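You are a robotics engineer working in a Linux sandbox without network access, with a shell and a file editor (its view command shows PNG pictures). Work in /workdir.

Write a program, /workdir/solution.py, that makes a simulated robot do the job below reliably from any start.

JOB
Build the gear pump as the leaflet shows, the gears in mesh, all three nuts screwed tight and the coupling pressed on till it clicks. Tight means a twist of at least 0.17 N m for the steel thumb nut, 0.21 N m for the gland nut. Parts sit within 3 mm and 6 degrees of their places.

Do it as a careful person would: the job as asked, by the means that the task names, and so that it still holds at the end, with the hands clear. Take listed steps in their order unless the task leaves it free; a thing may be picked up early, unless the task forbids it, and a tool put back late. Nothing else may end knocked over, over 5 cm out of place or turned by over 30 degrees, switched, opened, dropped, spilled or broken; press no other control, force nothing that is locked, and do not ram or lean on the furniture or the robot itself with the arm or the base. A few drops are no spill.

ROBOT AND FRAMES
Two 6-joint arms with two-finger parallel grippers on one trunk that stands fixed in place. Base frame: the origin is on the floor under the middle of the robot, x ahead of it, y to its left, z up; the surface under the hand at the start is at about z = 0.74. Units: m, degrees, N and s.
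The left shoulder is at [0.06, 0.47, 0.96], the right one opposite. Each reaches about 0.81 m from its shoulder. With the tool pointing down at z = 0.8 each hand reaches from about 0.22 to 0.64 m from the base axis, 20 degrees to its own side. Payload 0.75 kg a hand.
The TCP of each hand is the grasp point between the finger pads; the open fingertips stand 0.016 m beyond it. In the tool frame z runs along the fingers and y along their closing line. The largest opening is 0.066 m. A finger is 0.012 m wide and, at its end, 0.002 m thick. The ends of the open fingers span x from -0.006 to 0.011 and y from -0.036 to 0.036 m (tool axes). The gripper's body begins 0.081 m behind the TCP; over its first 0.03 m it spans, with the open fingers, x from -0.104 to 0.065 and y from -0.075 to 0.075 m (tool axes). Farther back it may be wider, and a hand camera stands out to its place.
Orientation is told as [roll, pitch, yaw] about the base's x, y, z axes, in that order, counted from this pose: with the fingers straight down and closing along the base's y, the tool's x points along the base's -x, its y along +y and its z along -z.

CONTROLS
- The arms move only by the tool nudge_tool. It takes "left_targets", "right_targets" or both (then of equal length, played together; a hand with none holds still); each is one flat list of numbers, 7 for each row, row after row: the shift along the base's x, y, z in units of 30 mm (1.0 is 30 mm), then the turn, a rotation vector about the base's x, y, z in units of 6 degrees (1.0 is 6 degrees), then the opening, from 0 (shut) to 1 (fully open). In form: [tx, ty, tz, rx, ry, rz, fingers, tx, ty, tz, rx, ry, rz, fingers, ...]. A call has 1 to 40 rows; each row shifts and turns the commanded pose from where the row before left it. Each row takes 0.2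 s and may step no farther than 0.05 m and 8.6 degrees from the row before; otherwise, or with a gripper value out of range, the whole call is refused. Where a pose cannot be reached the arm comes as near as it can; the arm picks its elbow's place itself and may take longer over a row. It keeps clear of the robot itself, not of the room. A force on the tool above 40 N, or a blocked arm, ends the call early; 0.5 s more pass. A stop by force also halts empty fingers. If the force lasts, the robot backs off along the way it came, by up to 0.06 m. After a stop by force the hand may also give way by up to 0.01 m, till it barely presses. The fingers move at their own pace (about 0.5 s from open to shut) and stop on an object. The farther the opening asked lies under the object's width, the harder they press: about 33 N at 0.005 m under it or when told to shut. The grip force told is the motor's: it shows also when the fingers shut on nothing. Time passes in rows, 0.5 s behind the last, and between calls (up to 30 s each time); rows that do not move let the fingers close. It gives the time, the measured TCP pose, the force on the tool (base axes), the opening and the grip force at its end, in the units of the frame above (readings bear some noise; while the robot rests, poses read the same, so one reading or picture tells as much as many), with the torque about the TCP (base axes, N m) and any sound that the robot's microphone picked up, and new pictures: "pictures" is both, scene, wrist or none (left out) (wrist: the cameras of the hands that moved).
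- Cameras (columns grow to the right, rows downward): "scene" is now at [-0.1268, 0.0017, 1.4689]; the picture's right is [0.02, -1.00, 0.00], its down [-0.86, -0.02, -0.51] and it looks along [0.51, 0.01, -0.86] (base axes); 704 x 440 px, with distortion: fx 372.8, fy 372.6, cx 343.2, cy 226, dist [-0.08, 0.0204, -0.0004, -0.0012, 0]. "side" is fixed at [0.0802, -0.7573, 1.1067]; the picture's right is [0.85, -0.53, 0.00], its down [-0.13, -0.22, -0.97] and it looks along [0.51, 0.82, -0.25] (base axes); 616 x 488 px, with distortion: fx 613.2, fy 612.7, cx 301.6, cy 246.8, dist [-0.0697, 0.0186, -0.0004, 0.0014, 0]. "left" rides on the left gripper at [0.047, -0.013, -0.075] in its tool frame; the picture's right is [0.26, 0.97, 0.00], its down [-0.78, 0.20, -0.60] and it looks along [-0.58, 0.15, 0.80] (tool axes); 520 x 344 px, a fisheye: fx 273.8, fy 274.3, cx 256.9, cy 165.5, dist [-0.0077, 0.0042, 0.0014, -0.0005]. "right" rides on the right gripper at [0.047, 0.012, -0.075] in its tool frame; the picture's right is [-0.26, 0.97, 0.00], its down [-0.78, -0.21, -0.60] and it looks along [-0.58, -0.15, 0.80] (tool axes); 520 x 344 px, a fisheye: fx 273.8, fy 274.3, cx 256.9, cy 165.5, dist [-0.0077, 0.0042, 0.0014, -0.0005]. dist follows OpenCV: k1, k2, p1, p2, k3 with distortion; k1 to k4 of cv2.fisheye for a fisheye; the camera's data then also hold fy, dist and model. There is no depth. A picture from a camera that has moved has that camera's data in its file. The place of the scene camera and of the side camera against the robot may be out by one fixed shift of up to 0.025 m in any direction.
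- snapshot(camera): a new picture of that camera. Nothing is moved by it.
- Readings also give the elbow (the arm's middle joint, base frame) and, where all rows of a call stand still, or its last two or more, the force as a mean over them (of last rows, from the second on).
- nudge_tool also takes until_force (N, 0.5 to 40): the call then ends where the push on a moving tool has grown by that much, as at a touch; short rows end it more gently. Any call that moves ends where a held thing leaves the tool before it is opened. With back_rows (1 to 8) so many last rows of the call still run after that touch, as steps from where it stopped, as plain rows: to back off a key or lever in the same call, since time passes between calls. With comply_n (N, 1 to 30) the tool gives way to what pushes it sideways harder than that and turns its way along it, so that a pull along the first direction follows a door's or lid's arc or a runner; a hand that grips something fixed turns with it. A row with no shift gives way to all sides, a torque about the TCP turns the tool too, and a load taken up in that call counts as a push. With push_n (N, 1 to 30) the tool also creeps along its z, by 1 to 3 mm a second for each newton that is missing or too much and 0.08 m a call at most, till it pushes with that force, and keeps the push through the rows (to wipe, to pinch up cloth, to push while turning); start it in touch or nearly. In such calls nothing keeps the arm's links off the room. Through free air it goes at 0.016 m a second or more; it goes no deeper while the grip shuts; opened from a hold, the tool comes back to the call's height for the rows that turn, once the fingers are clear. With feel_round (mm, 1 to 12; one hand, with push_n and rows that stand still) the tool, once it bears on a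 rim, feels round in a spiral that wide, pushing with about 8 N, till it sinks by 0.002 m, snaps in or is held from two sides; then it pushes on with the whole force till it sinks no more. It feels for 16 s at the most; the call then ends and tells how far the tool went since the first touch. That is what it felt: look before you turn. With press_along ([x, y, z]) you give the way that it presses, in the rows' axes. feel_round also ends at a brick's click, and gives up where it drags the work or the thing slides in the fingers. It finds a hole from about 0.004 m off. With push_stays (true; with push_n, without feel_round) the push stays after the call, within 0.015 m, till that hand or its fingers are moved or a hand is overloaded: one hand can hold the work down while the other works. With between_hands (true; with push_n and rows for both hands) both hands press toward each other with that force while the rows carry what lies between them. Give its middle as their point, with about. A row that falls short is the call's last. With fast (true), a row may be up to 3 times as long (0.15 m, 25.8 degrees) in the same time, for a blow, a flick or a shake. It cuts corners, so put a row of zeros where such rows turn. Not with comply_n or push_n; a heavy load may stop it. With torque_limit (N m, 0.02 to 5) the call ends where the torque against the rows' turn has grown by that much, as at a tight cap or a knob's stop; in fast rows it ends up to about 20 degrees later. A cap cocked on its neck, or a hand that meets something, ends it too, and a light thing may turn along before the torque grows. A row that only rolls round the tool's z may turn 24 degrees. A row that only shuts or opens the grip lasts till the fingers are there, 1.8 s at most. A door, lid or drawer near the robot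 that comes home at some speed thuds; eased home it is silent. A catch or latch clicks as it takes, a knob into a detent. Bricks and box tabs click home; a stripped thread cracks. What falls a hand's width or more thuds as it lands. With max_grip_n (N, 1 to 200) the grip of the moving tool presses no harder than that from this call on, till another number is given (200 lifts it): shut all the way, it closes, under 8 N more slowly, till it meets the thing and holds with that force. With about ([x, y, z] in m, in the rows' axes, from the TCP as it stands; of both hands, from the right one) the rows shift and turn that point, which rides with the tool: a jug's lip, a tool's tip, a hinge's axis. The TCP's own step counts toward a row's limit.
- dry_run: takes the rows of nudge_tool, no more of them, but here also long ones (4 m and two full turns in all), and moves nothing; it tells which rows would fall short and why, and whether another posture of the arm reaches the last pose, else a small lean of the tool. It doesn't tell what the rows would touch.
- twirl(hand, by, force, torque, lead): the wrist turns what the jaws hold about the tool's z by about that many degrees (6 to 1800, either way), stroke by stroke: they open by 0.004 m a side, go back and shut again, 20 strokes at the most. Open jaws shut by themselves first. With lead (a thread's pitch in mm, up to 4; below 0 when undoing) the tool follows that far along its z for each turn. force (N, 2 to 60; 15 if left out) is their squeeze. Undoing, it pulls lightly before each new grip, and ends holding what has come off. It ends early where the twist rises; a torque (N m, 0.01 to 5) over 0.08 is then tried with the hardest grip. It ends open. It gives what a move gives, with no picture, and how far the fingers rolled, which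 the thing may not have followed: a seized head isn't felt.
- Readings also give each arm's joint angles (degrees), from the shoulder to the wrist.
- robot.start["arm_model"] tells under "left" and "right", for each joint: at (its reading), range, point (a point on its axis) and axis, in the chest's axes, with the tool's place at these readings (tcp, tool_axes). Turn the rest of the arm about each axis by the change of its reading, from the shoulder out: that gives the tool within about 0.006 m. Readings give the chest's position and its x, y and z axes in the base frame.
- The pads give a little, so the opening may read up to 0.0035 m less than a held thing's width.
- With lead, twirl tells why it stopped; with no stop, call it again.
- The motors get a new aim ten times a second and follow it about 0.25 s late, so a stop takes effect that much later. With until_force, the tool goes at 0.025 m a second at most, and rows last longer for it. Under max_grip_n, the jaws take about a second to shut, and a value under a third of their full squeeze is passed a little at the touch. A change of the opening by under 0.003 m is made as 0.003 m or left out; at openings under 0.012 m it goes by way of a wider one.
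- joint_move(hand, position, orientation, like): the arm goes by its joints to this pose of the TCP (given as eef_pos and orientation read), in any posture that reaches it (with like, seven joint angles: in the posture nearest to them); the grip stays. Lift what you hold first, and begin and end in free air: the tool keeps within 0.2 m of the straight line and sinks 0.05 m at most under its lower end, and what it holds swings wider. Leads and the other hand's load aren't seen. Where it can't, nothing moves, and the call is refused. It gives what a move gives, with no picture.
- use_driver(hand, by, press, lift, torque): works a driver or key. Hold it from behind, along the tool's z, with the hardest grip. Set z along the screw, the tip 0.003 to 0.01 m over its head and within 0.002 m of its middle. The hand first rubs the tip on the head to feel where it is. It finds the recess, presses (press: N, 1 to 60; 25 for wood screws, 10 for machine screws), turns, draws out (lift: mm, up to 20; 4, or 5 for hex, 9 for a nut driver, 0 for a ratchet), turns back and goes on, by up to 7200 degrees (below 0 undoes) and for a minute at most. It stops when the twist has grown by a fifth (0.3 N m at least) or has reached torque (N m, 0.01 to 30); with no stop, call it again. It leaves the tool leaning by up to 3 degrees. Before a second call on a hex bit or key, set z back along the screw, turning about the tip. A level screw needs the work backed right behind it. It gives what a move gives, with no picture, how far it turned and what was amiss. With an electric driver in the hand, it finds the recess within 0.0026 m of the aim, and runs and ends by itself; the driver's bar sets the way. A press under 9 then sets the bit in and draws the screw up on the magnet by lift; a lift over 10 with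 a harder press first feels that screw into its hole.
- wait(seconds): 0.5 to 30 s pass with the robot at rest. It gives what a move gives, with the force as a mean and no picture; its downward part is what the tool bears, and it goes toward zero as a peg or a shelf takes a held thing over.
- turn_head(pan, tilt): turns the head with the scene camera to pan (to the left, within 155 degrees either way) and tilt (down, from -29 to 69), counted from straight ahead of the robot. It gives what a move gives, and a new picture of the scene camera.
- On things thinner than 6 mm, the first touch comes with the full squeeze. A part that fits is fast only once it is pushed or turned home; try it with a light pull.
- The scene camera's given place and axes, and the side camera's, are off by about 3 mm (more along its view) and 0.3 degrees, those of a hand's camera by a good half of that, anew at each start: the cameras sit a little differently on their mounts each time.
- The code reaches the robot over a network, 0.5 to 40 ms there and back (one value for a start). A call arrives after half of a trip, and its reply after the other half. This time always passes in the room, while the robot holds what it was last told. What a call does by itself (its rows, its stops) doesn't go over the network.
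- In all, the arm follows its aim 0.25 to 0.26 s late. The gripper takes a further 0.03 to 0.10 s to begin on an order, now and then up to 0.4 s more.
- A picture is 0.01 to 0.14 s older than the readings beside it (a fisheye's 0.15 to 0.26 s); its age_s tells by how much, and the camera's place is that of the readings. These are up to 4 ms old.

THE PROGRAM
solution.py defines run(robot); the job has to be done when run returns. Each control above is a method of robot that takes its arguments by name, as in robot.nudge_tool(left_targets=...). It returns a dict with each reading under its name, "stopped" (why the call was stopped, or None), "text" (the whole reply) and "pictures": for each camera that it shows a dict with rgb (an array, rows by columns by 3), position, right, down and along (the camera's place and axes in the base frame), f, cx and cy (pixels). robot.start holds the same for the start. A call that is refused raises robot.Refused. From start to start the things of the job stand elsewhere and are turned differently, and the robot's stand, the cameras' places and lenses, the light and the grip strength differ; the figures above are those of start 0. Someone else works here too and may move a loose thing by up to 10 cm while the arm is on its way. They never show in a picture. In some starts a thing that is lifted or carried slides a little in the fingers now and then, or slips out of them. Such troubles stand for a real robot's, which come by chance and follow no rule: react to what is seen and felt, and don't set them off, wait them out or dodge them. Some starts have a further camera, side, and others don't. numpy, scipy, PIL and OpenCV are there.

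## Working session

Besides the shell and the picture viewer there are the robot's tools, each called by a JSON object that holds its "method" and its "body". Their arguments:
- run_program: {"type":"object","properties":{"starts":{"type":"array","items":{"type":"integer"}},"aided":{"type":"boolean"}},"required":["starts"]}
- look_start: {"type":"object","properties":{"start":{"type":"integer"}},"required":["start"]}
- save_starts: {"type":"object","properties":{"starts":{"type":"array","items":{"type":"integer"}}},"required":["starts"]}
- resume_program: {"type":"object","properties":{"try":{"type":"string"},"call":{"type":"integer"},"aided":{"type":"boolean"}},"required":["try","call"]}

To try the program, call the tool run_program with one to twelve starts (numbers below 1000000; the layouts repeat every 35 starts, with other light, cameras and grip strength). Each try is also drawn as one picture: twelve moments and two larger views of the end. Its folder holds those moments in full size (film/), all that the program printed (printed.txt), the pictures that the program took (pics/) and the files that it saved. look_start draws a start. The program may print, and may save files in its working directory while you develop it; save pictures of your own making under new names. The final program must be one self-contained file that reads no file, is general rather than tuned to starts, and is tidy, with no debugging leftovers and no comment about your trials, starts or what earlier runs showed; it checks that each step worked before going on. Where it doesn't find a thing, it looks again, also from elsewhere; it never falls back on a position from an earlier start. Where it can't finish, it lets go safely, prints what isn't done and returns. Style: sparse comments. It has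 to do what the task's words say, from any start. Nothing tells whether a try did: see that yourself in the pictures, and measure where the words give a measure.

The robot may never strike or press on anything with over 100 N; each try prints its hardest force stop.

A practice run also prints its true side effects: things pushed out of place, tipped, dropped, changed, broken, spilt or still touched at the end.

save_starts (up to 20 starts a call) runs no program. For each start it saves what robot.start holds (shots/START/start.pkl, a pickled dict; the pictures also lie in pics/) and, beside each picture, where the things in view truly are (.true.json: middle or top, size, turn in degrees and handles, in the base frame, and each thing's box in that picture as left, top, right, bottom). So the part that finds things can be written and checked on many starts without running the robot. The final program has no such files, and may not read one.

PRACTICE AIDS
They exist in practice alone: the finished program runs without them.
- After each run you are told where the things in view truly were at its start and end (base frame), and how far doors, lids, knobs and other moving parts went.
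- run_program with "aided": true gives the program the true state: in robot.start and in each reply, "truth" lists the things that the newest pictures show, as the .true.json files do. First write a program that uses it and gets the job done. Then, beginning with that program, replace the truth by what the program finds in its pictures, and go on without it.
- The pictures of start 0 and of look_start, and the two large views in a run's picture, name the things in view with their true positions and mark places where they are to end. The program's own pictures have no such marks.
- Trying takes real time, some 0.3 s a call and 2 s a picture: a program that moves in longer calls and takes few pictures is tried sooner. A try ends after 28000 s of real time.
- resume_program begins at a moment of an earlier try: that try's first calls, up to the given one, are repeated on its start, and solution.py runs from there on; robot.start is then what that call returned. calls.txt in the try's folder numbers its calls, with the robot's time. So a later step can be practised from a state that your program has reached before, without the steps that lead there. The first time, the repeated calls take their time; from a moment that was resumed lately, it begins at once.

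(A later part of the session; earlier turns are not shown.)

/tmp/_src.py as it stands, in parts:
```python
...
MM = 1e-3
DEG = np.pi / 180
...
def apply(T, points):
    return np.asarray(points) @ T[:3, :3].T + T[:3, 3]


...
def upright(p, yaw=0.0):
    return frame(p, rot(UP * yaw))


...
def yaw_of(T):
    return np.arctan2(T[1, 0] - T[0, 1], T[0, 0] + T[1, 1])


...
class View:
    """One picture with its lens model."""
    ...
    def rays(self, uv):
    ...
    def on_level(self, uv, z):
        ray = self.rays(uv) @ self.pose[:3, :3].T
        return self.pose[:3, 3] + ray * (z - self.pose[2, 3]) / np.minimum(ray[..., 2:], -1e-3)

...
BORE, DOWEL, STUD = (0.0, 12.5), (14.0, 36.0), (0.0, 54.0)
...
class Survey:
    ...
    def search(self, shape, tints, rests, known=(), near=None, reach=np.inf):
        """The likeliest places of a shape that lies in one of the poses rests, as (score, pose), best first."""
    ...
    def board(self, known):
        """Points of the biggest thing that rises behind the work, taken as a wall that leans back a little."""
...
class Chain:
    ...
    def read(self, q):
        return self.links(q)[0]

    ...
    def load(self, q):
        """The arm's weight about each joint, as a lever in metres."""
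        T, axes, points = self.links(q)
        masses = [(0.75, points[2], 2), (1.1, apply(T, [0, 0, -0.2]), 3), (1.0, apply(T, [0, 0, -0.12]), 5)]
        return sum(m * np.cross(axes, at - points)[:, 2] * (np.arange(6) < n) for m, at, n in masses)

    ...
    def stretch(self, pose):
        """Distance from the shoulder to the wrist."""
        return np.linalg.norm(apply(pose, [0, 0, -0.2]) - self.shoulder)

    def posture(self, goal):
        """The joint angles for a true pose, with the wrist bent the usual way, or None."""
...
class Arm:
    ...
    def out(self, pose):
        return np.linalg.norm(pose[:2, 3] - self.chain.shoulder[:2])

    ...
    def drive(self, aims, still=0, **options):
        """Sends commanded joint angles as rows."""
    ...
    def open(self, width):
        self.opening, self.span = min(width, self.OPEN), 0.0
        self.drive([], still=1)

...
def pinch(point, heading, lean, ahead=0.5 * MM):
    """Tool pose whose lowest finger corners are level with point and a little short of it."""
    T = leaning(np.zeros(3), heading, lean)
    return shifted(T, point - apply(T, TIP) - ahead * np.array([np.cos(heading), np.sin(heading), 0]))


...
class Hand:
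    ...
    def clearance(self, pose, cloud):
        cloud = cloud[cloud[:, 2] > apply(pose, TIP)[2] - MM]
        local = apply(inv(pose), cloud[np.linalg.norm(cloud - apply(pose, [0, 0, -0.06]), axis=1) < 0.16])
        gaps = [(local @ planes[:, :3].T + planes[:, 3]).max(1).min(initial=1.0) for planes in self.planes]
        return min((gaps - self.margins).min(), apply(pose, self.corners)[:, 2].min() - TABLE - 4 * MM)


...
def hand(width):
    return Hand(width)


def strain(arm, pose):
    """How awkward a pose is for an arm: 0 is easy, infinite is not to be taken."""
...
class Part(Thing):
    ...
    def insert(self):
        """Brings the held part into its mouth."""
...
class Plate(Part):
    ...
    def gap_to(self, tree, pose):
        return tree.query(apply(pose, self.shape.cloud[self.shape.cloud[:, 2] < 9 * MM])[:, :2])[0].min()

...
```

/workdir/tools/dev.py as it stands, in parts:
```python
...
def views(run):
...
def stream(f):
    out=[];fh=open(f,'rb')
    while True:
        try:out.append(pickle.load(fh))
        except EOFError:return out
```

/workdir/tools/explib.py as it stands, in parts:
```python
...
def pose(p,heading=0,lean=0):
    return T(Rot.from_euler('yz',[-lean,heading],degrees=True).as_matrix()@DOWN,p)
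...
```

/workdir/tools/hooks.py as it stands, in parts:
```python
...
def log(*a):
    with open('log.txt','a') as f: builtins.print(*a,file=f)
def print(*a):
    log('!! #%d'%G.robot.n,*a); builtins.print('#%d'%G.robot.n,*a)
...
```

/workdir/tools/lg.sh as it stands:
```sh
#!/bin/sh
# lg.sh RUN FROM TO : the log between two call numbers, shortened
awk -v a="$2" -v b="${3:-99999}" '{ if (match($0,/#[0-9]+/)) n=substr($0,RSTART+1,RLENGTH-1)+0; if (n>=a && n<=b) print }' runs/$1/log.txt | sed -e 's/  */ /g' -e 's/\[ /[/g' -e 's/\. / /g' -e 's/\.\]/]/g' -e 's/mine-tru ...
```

View /workdir/pics/m.png

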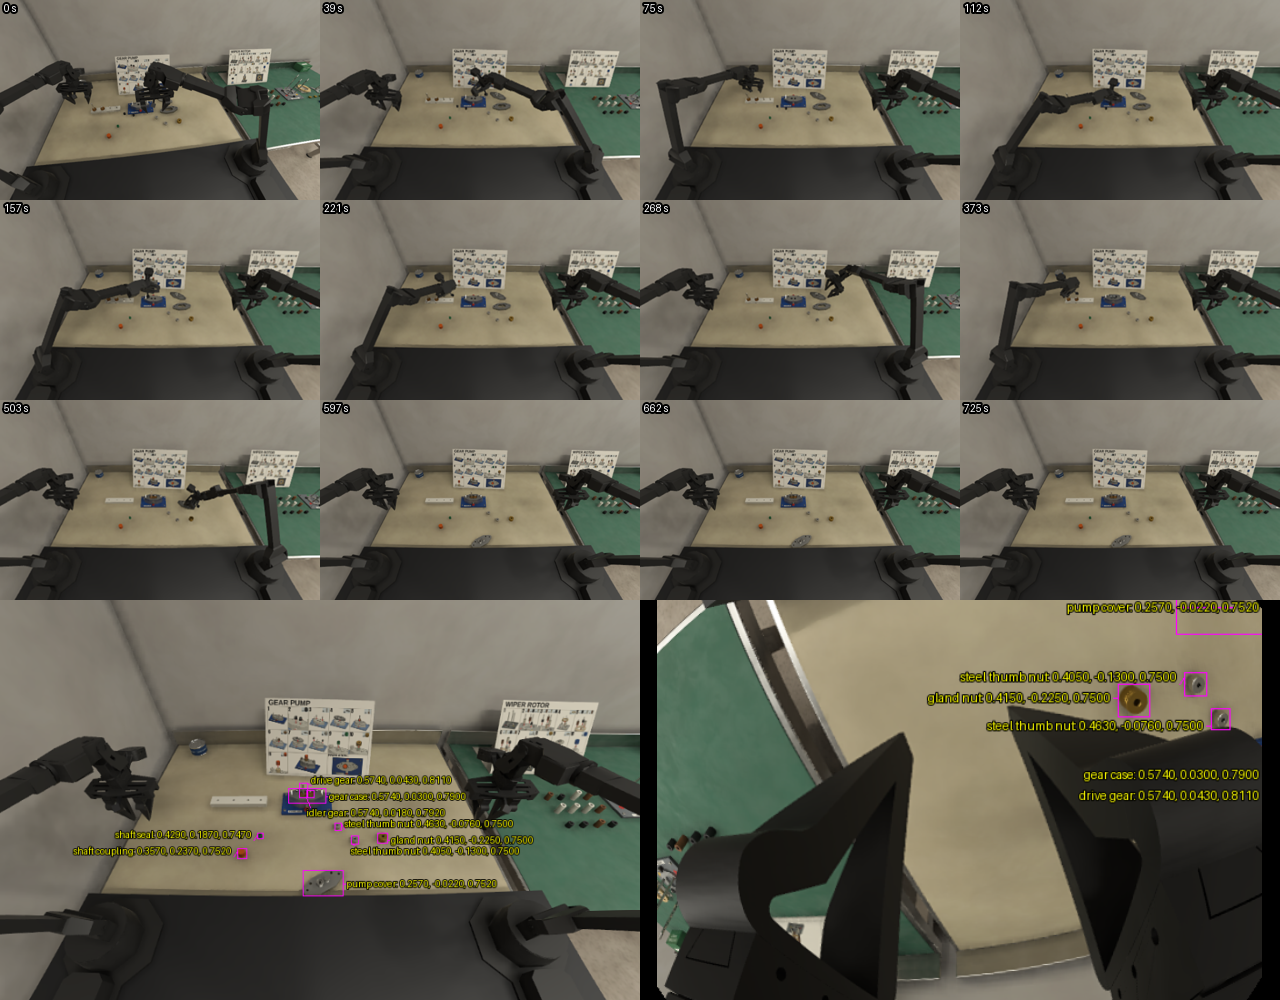

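```bash
cd /workdir && cat > /tmp/t2.py <<'E'
import sys;sys.path.insert(0,'/workdir/tools')
from dev import *
V={m['n']:m for m in views('046_start16')}
v=V[131]['view']()
print(v.pose[:3,3])
g=v.rgb.mean(2)
for u in (20,100,180,260,340,420,500):
    col=g[20:170,u]; k=20+np.argmax(np.diff(cv2.GaussianBlur(col[:,None],(1,5),0)[:,0]))
    r=v.rays([u,k+.5])@v.pose[:3,:3].T; print(u,k,'dz/dx %.3f'%(r[2]/r[0]))
p=json.load(open('/workdir/runs/046_start16/pics/008_scene.json'));p['rgb']=np.array(Image.open('/workdir/runs/046_start16/pics/008_scene.png').convert('RGB'));s=View(p)
g=s.rgb.mean(2);print(s.pose[:3,3])
for u in (200,300,400,500):
    col=g[280:400,u]; k=280+np.argmin(np.diff(col)); r=s.rays([u,k+.5])@s.pose[:3,:3].T; print(u,k,'dz/dx %.3f'%(r[2]/r[0]),s.on_level([u,k+.5],.74))
for n in (0,3,9,16,20):
    st=pickle.load(open(f'/workdir/shots/{n}/start.pkl','rb'));print(st['chest position'],list(st['pictures']))
E
python3 /tmp/t2.py
```

```text
[0.13 0.   0.86]
20 95 dz/dx -0.556
100 90 dz/dx -0.561
180 90 dz/dx -0.561
260 94 dz/dx -0.563
340 103 dz/dx -0.560
420 115 dz/dx -0.563
500 133 dz/dx -0.561
[-0.11 -0.    1.49]
200 324 dz/dx -2.327 [0.21 0.38 0.74]
300 325 dz/dx -2.317 [0.21 0.11 0.74]
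400 324 dz/dx -2.302 [ 0.21 -0.15  0.74]
500 322 dz/dx -2.300 [ 0.21 -0.42  0.74]
[-0.0, -0.0002, 0.9602] ['scene', 'right', 'left', 'side']
[0.0, 0.0002, 0.96] ['scene', 'right', 'left', 'side']
[0.0, -0.0001, 0.9601] ['scene', 'right', 'left', 'side']
[-0.0001, 0.0, 0.9599] ['scene', 'right', 'left', 'side']
[0.0001, 0.0001, 0.96] ['scene', 'right', 'left', 'side']
```

View /workdir/start0/pics/000_side.png

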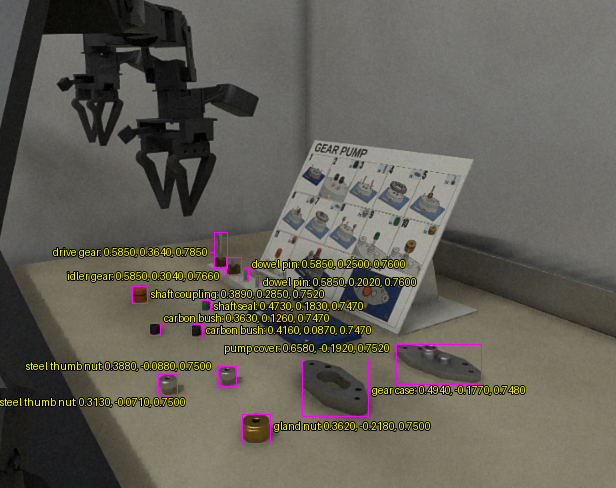

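```bash
cd /workdir && cat > tools/state.py <<'E'
"""load a saved job state against the current src"""
import sys,pickle,glob,io
sys.path.insert(0,'/workdir/tools')
import dev
class Dummy:
    Refused=KeyError;n=0;start={};last={}
def load(path):
    g={'__name__':'sol'}
    code=''.join(open(f).read() for f in sorted(glob.glob('/workdir/src/[a-y]_*.py')))
    open('/tmp/_st.py','w').write(code);exec(compile(code,'/tmp/_st.py','exec'),g)
    class L(pickle.Unpickler):
        def persistent_load(s,k): return Dummy if k=='robot' else {} if k=='reply' else g[k[1:]]
    return g,L(open(glob.glob(path)[0],'rb')).load()[2]
E
cat > /tmp/t3.py <<'E'
import sys;sys.path.insert(0,'/workdir/tools')
from state import *
g,job=load('/workdir/runs/046_start9/states/*cover*');globals().update(g)
p=job.todo[0];B=job.bench;A=B.right
p.pose=upright([.6444,-.1164,.74],-26.8*DEG)
print(A.chain.error[:6]/DEG,A.chain.shoulder,B.jig.pose[:3,3],A.out(p.pose))
cloud=B.cloud(p);print('gap',p.gap_to(cKDTree(cloud[:,:2]),p.pose), 'board',B.board[B.board[:,2]<.741][::6,:2].round(3).tolist())
for gr in p.grasps:
    handle,turn,lean=gr
    tool=pinch(apply(p.pose,np.array([*handle,p.grip])*MM),yaw_of(p.pose)+turn*DEG,lean*DEG);q=A.chain.posture(tool)
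    print(gr,round(A.chain.stretch(tool),3),None if q is None else (q/DEG).round(),strain(A,tool),round(hand((p.width+10)*MM).clearance(tool,cloud)/MM,1))
E
python3 /tmp/t3.py
```

```text
[-0.17  0.6  -0.64  1.23 -4.59  2.15] [ 0.03 -0.47  0.96] [0.56 0.03 0.74] 0.7120486161559124
gap 0.02853845003843766 board [[0.833, -0.23], [0.735, -0.194], [0.737, -0.158], [0.737, -0.122], [0.737, -0.086], [0.737, -0.05], [0.737, -0.014], [0.737, 0.022], [0.737, 0.058], [0.737, 0.094], [0.737, 0.13], [0.737, 0.166], [0.743, 0.202]]
((0.0, 12.5), -48, 40) 0.769 None inf -14.3
((0.0, 12.5), 45, 42) 0.59 [ 34.  69.  39. -20.  37.  25.] inf 18.3
((0.0, 12.5), 52, 35) 0.607 None inf 26.8
((0.0, 12.5), 52, 42) 0.586 [ 32.  68.  41. -10.  34.  10.] inf 25.6
((0.0, 12.5), 65, 35) 0.607 None inf 27.6
((0.0, 12.5), 65, 42) 0.587 [ 29.  68.  40.  11.  35. -20.] inf 33.9
((0.0, 12.5), 90, 35) 0.628 None inf 19.6
((0.0, 12.5), 90, 42) 0.612 None inf 30.0
((0.0, 12.5), 115, 35) 0.668 None inf 19.1
((0.0, 12.5), 115, 42) 0.661 None inf 17.1
((0.0, 12.5), -45, 35) 0.757 None inf -11.5
((0.0, 12.5), -45, 42) 0.765 None inf -19.9
((0.0, 12.5), -80, 35) 0.813 None inf -3.7
((0.0, 12.5), -80, 42) 0.831 None inf -8.7
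```

```bash
cd /workdir && cat >> /tmp/t3.py <<'E'
print(A.chain.limits/DEG)
for lean in (38,42,46,50,54):
  for turn in (45,58,70):
    tool=pinch(apply(p.pose,np.array([*BORE,p.grip])*MM),yaw_of(p.pose)+turn*DEG,lean*DEG);q=A.chain.posture(tool)
    print(lean,turn,round(A.chain.stretch(tool),3),None if q is None else (q/DEG).round(1),round(hand((p.width+10)*MM).clearance(tool,cloud)/MM,1))
E
python3 /tmp/t3.py | tail -22; python3 - <<'E'
import sys,glob;sys.path.insert(0,'/workdir/tools')
from dev import *
for f in glob.glob('/workdir/runs/04[3456]*/drive.pkl'):
    D=stream(f);d=max(D,key=lambda d:d['q'][1]);print(f[14:25],d['side'],(d['q']/DEG).round(1),(d['aim']/DEG).round(1)[1],d['by'],d['stop']) if d['q'][1]>66*DEG else 0
E
```

```text
((0.0, 12.5), -80, 42) 0.831 None inf -8.7
[[-175.  175.]
 [-104.   70.]
 [   2.  178.]
 [-175.  175.]
 [-105.  126.]
 [-175.  175.]]
38 45 0.6 [ 33.4  73.9  27.2 -14.8  47.1  19.5] 18.9
38 58 0.597 [30.7 71.9 31.4 -0.4 43.3 -3.7] 32.1
38 70 0.601 [ 28.2  74.3  26.6  12.5  47.6 -24.8] 31.1
42 45 0.59 [ 33.7  69.3  38.5 -20.2  37.2  25.2] 18.3
42 58 0.586 [30.7 67.9 41.4 -0.1 33.2 -4.1] 31.9
42 70 0.59 [ 27.9  69.5  38.1  18.1  37.6 -30.6] 33.9
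46 45 0.58 [ 34.   66.8  45.7 -28.3  29.5  33.4] 18.0
46 58 0.575 [30.6 65.6 48.3  0.6 24.7 -4.7] 27.4
46 70 0.58 [ 27.6  67.   45.4  26.3  29.9 -38.8] 27.4
50 45 0.571 [ 34.3  65.3  51.1 -41.3  23.4  46.5] 17.6
50 58 0.566 [30.6 64.2 53.6  2.1 16.9 -6.2] 20.8
50 70 0.571 [ 27.3  65.5  50.8  39.3  23.9 -51.9] 20.8
54 45 0.563 [ 34.5  64.5  55.3 -62.5  19.3  67.6] 14.1
54 58 0.558 [ 30.6  63.4  57.7   7.7   9.5 -11.9] 14.1
54 70 0.563 [ 27.   64.7  55.   59.9  19.9 -72.5] 14.1
045_start3/ right [ 25.1  66.7  43.8  35.5  37.2 -59.8] 65.8 shut/take None
046_start5/ left [ 50.6  68.1  29.3 -37.9  61.2  69.9] 67.5 ease/rake None
046_start11 right [ 28.4  66.4  44.7   4.4  27.2 -11.3] 65.9 look/note_grip None
045_start4/ left [ 27.8  66.3  40.9  48.7  59.8 -83.8] 65.4 open/release None
046_start9/ left [ 52.3  67.9  29.5 -42.9  60.8  69.8] 67.3 ease/rake None
043_start1/ left [ 38.3  66.5  33.4  15.6  46.1 -27.4] 66.3 rake/insert None
046_start15 left [ 27.1  66.3  41.5  51.1  59.8 -84.9] 65.9 open/release None
043_start3/ left [ 39.4  71.4  21.3  10.4  56.  -14.9] 75.3 rake/insert None
```

```bash
cd /workdir && for f in runs/04[3456]_start*/log.txt; do python3 - $f <<'E'
import sys,re
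L=open(sys.argv[1]).read().split('\n');last={}
for i,l in enumerate(L):
    if "isn't where it was" in l:
        name=re.search(r'#\d+ (.*?):',l)[1]
        F=[x for x in L[max(0,i-14):i] if 'spot '+name in x or 'take' in x]
        m=re.search(r'TRUE at \[(.*?)\].*yaw (\S+) \| mine-true \[(.*?)\]',F[-1]);t=[x for x in F if 'take' in x][-1]
        if m:
            d=[float(v) for v in m[3].split()]
            if abs(d[0])+abs(d[1])>15: print(sys.argv[1][5:16],name,re.sub(' +',' ',t.split('put')[1]),'-> moved by',-d[0],-d[1],'yaw',float(m[2])+90)
E
done; grep -h "holds nothing\|askew\|caught" runs/04[3456]_start*/printed.txt; tools/lg.sh 046_start5 100 143 | grep -v "jig\|line/insert\|line/hover\|line/rise" | cut -c1-150 | head -70
```

```text
045_start2/ bush  -26 [463.5 76. 0. ] -> moved by -93.0 22.6 yaw 41.0
045_start6/ gear case  None [ 512.3 -124.6 -11. ] -> moved by 65.0 -37.8 yaw -16.0
046_start0/ bush  -16 [404.5 81.2 0. ] -> moved by -11.3 -71.6 yaw -29.0
046_start11 cover  None [375.7 16.3 19.4] -> moved by 64.7 -24.8 yaw 18.0
046_start13 bush  -16 [499.5 161.5 0. ] -> moved by 26.9 50.7 yaw 3.0
046_start14 gland nut  -60 [329.8 0.1 32.7] -> moved by 36.7 -74.3 yaw 37.0
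046_start16 cover  None [348. -14.4 20.3] -> moved by -96.6 -19.4 yaw 29.0
046_start7/ cover  None [ 526.7 -189.9 7.9] -> moved by -51.2 -36.4 yaw 10.0
#219 gear case: the right hand holds nothing
#234 gear case: the right hand holds nothing
#386 cover: the right hand holds nothing
#862 thumb nut: the left hand holds nothing
#227 gear case: the gear case hangs askew
 #100 slide/rake [-1.5 -0.6 -4 ] [0.1 8.1 -0 ] F [-15 14 3]
 #101 level/insert [-0.7 -0.2 -6.1] [0.2 0.2 0 ] F [10 -12 -4]
 fit #102 held bush [-0.3 -0.6 4.6 2.7 -0.9 -0 ] 0.72 35 pic 33 near 0.59 far 0.72 lean 44.4 T [0 13] foot 36 tilt 1 yaw 23.0 | d [-0.2 -0.7 4.4]
 fit #106 held bush [0.3 1.1 -4.4 -3 1.1 0.1] 0.74 41 pic 35 near 0.25 far 0.74 lean 41.2 T [-4 14] foot 45 tilt 6 yaw 24.0 | d [-1.3 0.5 0.4]
 #107 line/rake [-5 1 4.3] [-0.1 7.8 -0.1] F [-13 12 3]
 #108 rake/insert [-2.6 -0.3 -0.5] [-0.2 7.6 -0 ] F [-7 7 3]
 #109 slide/rake [-1.7 -0.3 -3.1] [-0 7.6 -0.1] F [-13 13 4]
 #110 level/insert [-1.1 -0.2 -5.8] [-0.1 0 0.1] F [11 -12 -6]
 fit #111 held bush [-0.3 -0.4 4.9 3.1 -1.3 0 ] 0.74 35 pic 36 near 0.59 far 0.74 lean 44.6 T [0 13] foot 36 tilt 1 yaw 23.0 | d [-0.9 -0.5 4.8]
 fit #115 held bush [-0.1 0 -5 -3.3 1.4 0 ] 0.70 39 pic 38 near 0.26 far 0.70 lean 41.0 T [-4 15] foot 45 tilt 6 yaw 23.0 | d [-0.9 0.2 0.2]
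 #116 line/rake [-4.7 1.5 3.7] [0.2 7.7 0 ] F [-13 12 1]
 #117 rake/insert [-2.9 0.2 -0.3] [0.1 7.8 0 ] F [-12 10 5]
 #118 slide/rake [-1.9 -0.3 -2.8] [0.1 7.8 -0 ] F [-13 12 2]
 #119 level/insert [-1 -0.2 -5.9] [0 0.1 0.3] F [13 -13 -6]
 fit #120 held bush [0.2 0.4 5.5 2.3 -1 0 ] 0.77 37 pic 39 near 0.55 far 0.77 lean 43.5 T [0 12] foot 36 tilt 1 yaw 23.0 | d [-1.8 0.3 5.4]
 fit #124 held bush [-0.3 -0.5 -5.4 -2.1 0.8 0 ] 0.69 39 pic 41 near 0.34 far 0.69 lean 41.2 T [-1 13] foot 48 tilt 6 yaw 23.0 | d [-1.8 0.4 0.7]
 #125 line/rake [-5.5 -0 3.8] [0.2 7.7 0 ] F [-12 12 2]
 #126 rake/insert [-2.7 -0.9 0.2] [0.1 7.7 0.2] F [-11 11 5]
 #127 slide/rake [-1.8 -0.4 -3.1] [0.1 7.8 0.2] F [-12 12 3]
 #128 level/insert [-1 -0.1 -5.9] [0 0.2 0.3] F [12 -12 -6]
 fit #129 held bush [-0.1 0.1 5.1 2.5 -0.9 0 ] 0.72 34 pic 42 near 0.60 far 0.72 lean 43.9 T [0 13] foot 36 tilt 1 yaw 23.0 | d [-1.3 -0.3 5.1]
 fit #133 held bush [-0.2 -0.3 -5.1 -2.2 0.7 0 ] 0.73 41 pic 44 near 0.30 far 0.73 lean 41.5 T [-1 15] foot 47 tilt 6 yaw 23.0 | d [-2 0.7 -0.2]
 set_aside #133 bush
 put_down #133 bush
 fit #138 held bush [-0.1 -0.1 -0.1 -0.3 -0.2 -0 ] 0.84 48 pic 45 near 0.84 far 0.83 lean 41.3 T [-98 22] foot 26 tilt 0 yaw 59.0 | d [-1.3 -1.2 1.2]
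 release #140 bush
!! #143 bush: the bush doesn't go on
 take #143 bush left heading 21 lean 42 put -15 [480.9 44.2 135.5]Traceback (most recent call last):
  File "<stdin>", line 5, in <module>
TypeError: 'NoneType' object is not subscriptable
```

```bash
cd /workdir && f() { tools/lg.sh $1 $2 $3 | grep -v " jig\|line/insert\|line/hover\|line/rise\|survey\| spot " | cut -c1-135; }; f 046_start0 105 130; grep STEP runs/046_start14/log.txt | tr '\n' ' '; echo; python3 - <<'E'
import re
def show(s,k,lim=60):
    b=open(f'runs/046_start{s}/log.txt').read().split('STEP ')[k];n=0
    for l in b.split('\n'):
        if any(x in l for x in(' jig ','line/insert','line/hover','line/rise',' spot ','survey')): continue
        if 'sweep' in l: break
        print(re.sub(' +',' ',l).replace('[ ','[').replace('mine-true','d').replace('dowel pin','').replace('TRUE at','T')[:135])
show(14,3);show(14,9)
E
```

```text
 #105 line/rake [-5.5 -0.4 4.5] [0.1 8.2 -0.3] F [1 -1 3]
 #106 rake/insert [-2 -1.5 0.6] [-0.2 7.4 -0.2] F [-6 5 4]
 #107 slide/rake [-1.3 -1.5 0.4] [0 7.4 -0.2] F [-17 15 8]
 #108 slide/rake [-0.8 -1.3 0.4] [0.1 7.5 -0.2] F [-17 16 9]
 #109 ease/rake [-0.7 -0.9 0.5] [0.1 7.8 -0.1] F [-16 15 7]
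 #110 ease/rake [-0.5 -0.9 0.5] [0.1 7.8 -0.2] F [-10 7 8]
 #111 slide/rake [-0.1 -0.8 0.3] [0 7.7 -0.2] F [-5 3 7]
 #112 ease/rake [-0 -0.7 0.2] [-0 7.7 -0.1] F [-11 11 6]
 #113 ease/rake [0.1 -0.6 0.1] [0.1 7.7 -0.2] F [-13 10 7]
 #114 slide/rake [1.1 -0.3 -0.5] [0.2 7.7 -0.4] F [-19 17 8]
 #115 ease/rake [0.8 -0.2 -1 ] [-0 7.8 0 ] F [-15 14 7]
 #116 ease/rake [0.7 -0.2 -1.2] [0.1 7.8 -0.2] F [-9 6 7]
 #117 slide/rake [2.1 -0.3 -1.5] [0.2 7.9 -0.4] F [-21 18 10]
 #118 ease/rake [0.9 -0 -3.8] [0.1 7.9 -0 ] F [2 -2 8]
 #119 level/insert [1.3 -0.2 -4.1] [-0.3 -0.1 0 ] F [12 -11 -4]
 fit #120 held bush [-2.3 -0.9 3.8 0.2 -0.8 -0 ] 0.71 34 pic 35 near 0.43 far 0.71 lean 40.0 T [1 12] foot 36 tilt 15 yaw -160.0 | d [-
 fit #124 held bush [1.3 0.3 -3.2 -5.3 15.6 0.1] 0.59 30 pic 37 near 0.48 far 0.59 lean 56.4 T [-1 11] foot 46 tilt 24 yaw -159.0 | d [
 set_aside #124 bush
 put_down #124 bush
 fit #129 held bush [0.1 -0 -0.3 0.8 -2 0 ] 0.72 39 pic 38 near 0.72 far 0.73 lean 54.3 T [-98 20] foot 24 tilt 1 yaw -125.0 | d [-1.2 
STEP bush #43 t76 STEP bush #73 t118 STEP dowel pin #117 t173 STEP dowel pin #185 t257 STEP gear case #218 t304 STEP drive gear #294 t416 STEP idler gear #328 t468 STEP cover #369 t525 STEP thumb nut #474 t681 STEP thumb nut #728 t1100 STEP seal #1016 t1629 STEP gland nut #1052 t1679 STEP coupling #1244 t1983 
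 #117 t173
 take #117  left heading 33 lean 44 put -54 [567.5 201.1 0.2]
 shut #128 [0.2 -0.2 -1. ] w 6.7 32.9
 fit #131 held  [-0.2 0. 0. -0.1 -0. -0. ] 0.84 28 pic 42 near 0.84 far 0.84 lean 44.0 T [10. 173.] foot 50 tilt 0 yaw -90.0 | d [-1.1 
 insert #131 
 fit #136 held  [-0.2 -0. 0. -0.2 0.1 -0. ] 0.91 32 pic 44 near 0.91 far 0.94 lean 44.3 T [13. -35.] foot 70 tilt 4 yaw -177.0 | d [-0.
 fit #139 held  [-0. 0. 0.1 0.1 -0.1 0. ] 0.83 27 pic 46 near 0.83 far 0.80 lean 44.1 T [13. -33.] foot 51 tilt 3 yaw -177.0 | d [-0.3 
 #140 line/rake [-3.9 0.7 3.3] [-0.1 4. 0.1] F [-14. 12. 2.]
 #141 rake/insert [-0.8 1.7 0.1] [0.1 3.6 0.1] F [-14. 10. 5.]
 #142 slide/rake [0.4 0.3 -0.5] [0.2 3.4 0.1] F [-9. 7. 5.]
 #143 ease/rake [1.3 0.3 -0.3] [0. 3.6 -0. ] F [-6. 6. 7.]
 #144 ease/rake [1.9 0.5 0. ] [-0. 3.4 0.1] F [2. 1. 7.]
 #145 slide/rake [2.8 0.5 0.3] [0.1 3.1 0.1] F [-4. 3. 5.]
 #146 ease/rake [4.5 0.5 0.6] [0. 3.3 0.1] F [-14. 12. 4.]
 #147 ease/rake [5.2 1. 0.2] [0. 3.1 0.2] F [11. -8. 5.]
 fit #151 held  [-0.2 -0.1 -0.1 -0.3 0.4 -0. ] 0.90 33 pic 48 near 0.90 far 0.93 lean 44.7 T [13. -35.] foot 54 tilt 4 yaw -177.0 | d [
 #152 line/rake [-5.9 0.1 0.4] [-0. 4.2 0.3] F [-12. 9. 3.]
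 #153 rake/insert [-0.6 0.9 1. ] [0.3 3.3 0.1] F [-5. 4. 4.]
 #154 slide/rake [-0.1 0.3 -0.8] [0.2 3.4 0.1] F [-16. 13. 4.]
 #155 ease/rake [0.3 0.3 -0.8] [0.3 3.5 -0.1] F [-19. 14. 6.]
 #156 ease/rake [0.5 0.2 -0.6] [0.3 3.4 -0. ] F [-1. 2. 6.]
 #157 slide/rake [1.5 0.6 -0.4] [0. 3.5 0. ] F [-14. 11. 6.]
 #158 ease/rake [1.6 0.6 -0.1] [-0.2 3.6 0. ] F [-16. 13. 6.]
 #159 ease/rake [1.9 0.6 0.1] [-0.2 3.5 0. ] F [-8. 5. 7.]
 #160 slide/rake [2.9 0.9 0.4] [-0.1 3.2 0.1] F [-8. 6. 5.]
 #161 ease/rake [4.1 1.8 0.4] [0.1 3.3 -0. ] F [-15. 11. 3.]
 #162 ease/rake [4.7 2.1 0.4] [0.1 3.3 0.1] F [-6. 6. 4.]
 fit #166 held  [-0.1 0. 0.1 0. 0.2 0. ] 0.77 28 pic 50 near 0.77 far 0.80 lean 44.9 T [13. -34.] foot 51 tilt 5 yaw -177.0 | d [0.3 0.
 #167 line/rake [-1.6 1.7 8. ] [0.2 3.4 0. ] F [-4. 2. 3.]
 #168 rake/insert [-1.6 2.2 0.2] [0.2 3.5 0.2] F [-11. 10. 4.]
 #169 slide/rake [0.4 2.7 0.3] [0.2 3.2 0.2] F [-13. 10. 4.]
 #170 ease/rake [2.4 2.8 0.3] [0.1 3.4 0.1] F [-16. 11. 4.]
 #171 ease/rake [2.9 2.8 0.3] [0.1 3.2 0.3] F [7. -4. 5.]
 fit #175 held  [-0.1 -0. -0. -0.1 0.2 0. ] 0.77 28 pic 52 near 0.77 far 0.76 lean 45.1 T [14. -34.] foot 51 tilt 5 yaw -177.0 | d [-0.
 #176 line/rake [-4.5 -0.4 2.4] [0.1 4.3 0.1] F [-4. 3. 3.]
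 #177 rake/insert [-1.6 -0.7 0.1] [0. 3.6 0.1] F [-12. 10. 6.]
 #178 slide/rake [-0.2 -0.1 -3.6] [0.1 3.6 0. ] F [-16. 12. 3.]
 #179 level/insert [0. 0.1 -8.2] [-0.1 0.2 0.1] F [16. -12. -6.]
 #180 settle/insert [-0.3 -0. -12.9] [-0.2 -0.2 0.1] F [-5. 4. 4.]
 fit #181 held  [0.1 -0. 0.1 -0.1 0.1 0. ] 0.58 5 pic 53 near 0.58 far 0.66 lean 45.2 T [14. -36.] foot 29 tilt 1 yaw -177.0 | d [-0.2 
 release #181 
 fit #185 height  [-0.2 -0.2 0.4 0.1 -0.1 0. ] 0.90 32 pic 55 -> 0.4 T [14. -36.] foot 28 tilt 0 yaw -177.0 | d [-0.2 0.3 0.4]

thumb nut #474 t681
 take #474 thumb nut right heading -34 lean 42 put 21 [412.5 -185. 0. ]
 shut #487 [1. 1.1 -1.9] w 20.6 32.6
 fit #490 held thumb nut [0.2 -0.2 0.3 -0.3 -0.2 0. ] 0.83 66 pic 150 near 0.83 far 0.84 lean 41.5 T [-147. -208.] foot 49 tilt 0 yaw -
 insert #490 thumb nut
 fit #495 held thumb nut [-0.1 -0. -0.1 -0.4 0.3 -0. ] 0.78 62 pic 152 near 0.78 far 0.77 lean 41.5 T [-3. -57.] foot 108 tilt 0 yaw -4
 fit #498 held thumb nut [-0. -0.1 0. -0.3 0.2 -0. ] 0.80 62 pic 154 near 0.80 far 0.80 lean 41.5 T [-4. -57.] foot 90 tilt 0 yaw -45.0
 #499 line/rake [-4. -1.3 4.8] [-0.1 -0.2 0. ] F [-8. -9. 2.]
 #500 rake/insert [-0.7 0.6 -0.1] [-0.1 -0.1 0.2] F [-8. -10. 3.]
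 #501 slide/rake [1.9 1.1 -0. ] [0. -0.5 0.1] F [-9. -10. 4.]
 #502 ease/rake [3.3 0.9 -0.1] [-0. -0.5 -0. ] F [-9. -9. 4.]
 #503 ease/rake [4.2 0.9 -0. ] [-0. -0.9 -0.1] F [5. 4. 3.]
 fit #507 held thumb nut [-0.1 -0.2 -0. -0.3 0.2 0. ] 0.81 64 pic 156 near 0.81 far 0.81 lean 41.5 T [-5. -55.] foot 91 tilt 0 yaw -45.
 #508 line/rake [-3. -1.5 5.4] [-0.2 -0.3 -0.3] F [-6. -4. 3.]
 #509 rake/insert [-0.8 0.5 -0.3] [-0.2 -0.2 -0.1] F [-10. -10. 3.]
 #510 slide/rake [1.3 0.8 -0.2] [-0.2 -0.4 -0. ] F [-11. -10. 4.]
 #511 ease/rake [2. 0.8 -0.2] [-0.1 -0.5 0.1] F [-9. -10. 4.]
 #512 ease/rake [2.2 0.4 0.1] [-0.1 -0.6 -0.2] F [-2. -3. 3.]
 #513 slide/rake [2.3 0.3 -0.1] [-0.2 -0.6 -0.1] F [-9. -9. 4.]
 #514 ease/rake [3.4 0.3 -0.2] [-0.2 -0.6 0.1] F [-6. -6. 4.]
 #515 ease/rake [3.9 0.1 0.1] [-0. -0.9 -0.2] F [1. 2. 3.]
 fit #519 held thumb nut [-0. -0.2 -0. -0.3 0.1 0. ] 0.82 65 pic 158 near 0.82 far 0.81 lean 41.5 T [-4. -55.] foot 91 tilt 0 yaw -46.0
 #520 line/rake [-2.9 0.6 4.3] [0.2 -0.1 -0.1] F [-0. 1. 4.]
 #521 rake/insert [-0.5 0.3 -0.3] [-0.2 -0.3 0.2] F [-8. -8. 3.]
 #522 slide/rake [1.3 -0.3 -0.7] [-0.2 -0.5 0.1] F [-10. -12. 2.]
 #523 ease/rake [2.4 -1.5 -1.3] [-0.3 -0.3 -0.1] F [-8. -8. 4.]
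 #524 settle/insert [2.6 -1.7 -1.6] [-0.4 -0.4 0. ] F [8. 9. 4.]
 #525 settle/insert [0.5 -1.4 -4.7] [0. -0.2 0.1] F [15. 15. -4.]
 #526 settle/insert [0.7 -1.5 -6. ] [0. -0.4 0.2] F [1. -1. 4.]
 fit #527 held thumb nut [0. -0.1 -0.1 -0.3 0.2 0. ] 0.79 63 pic 159 near 0.79 far 0.79 lean 41.5 T [0. -54.] foot 74 tilt 0 yaw -47.0 
 release #527 thumb nut
 fit #531 height thumb nut [-0.2 -0.9 6.2 0.4 0.2 0. ] 0.67 58 pic 161 -> 6.2 T [0. -54.] foot 74 tilt 0 yaw -47.0 | d [0.7 -0.7 -0. ]
```

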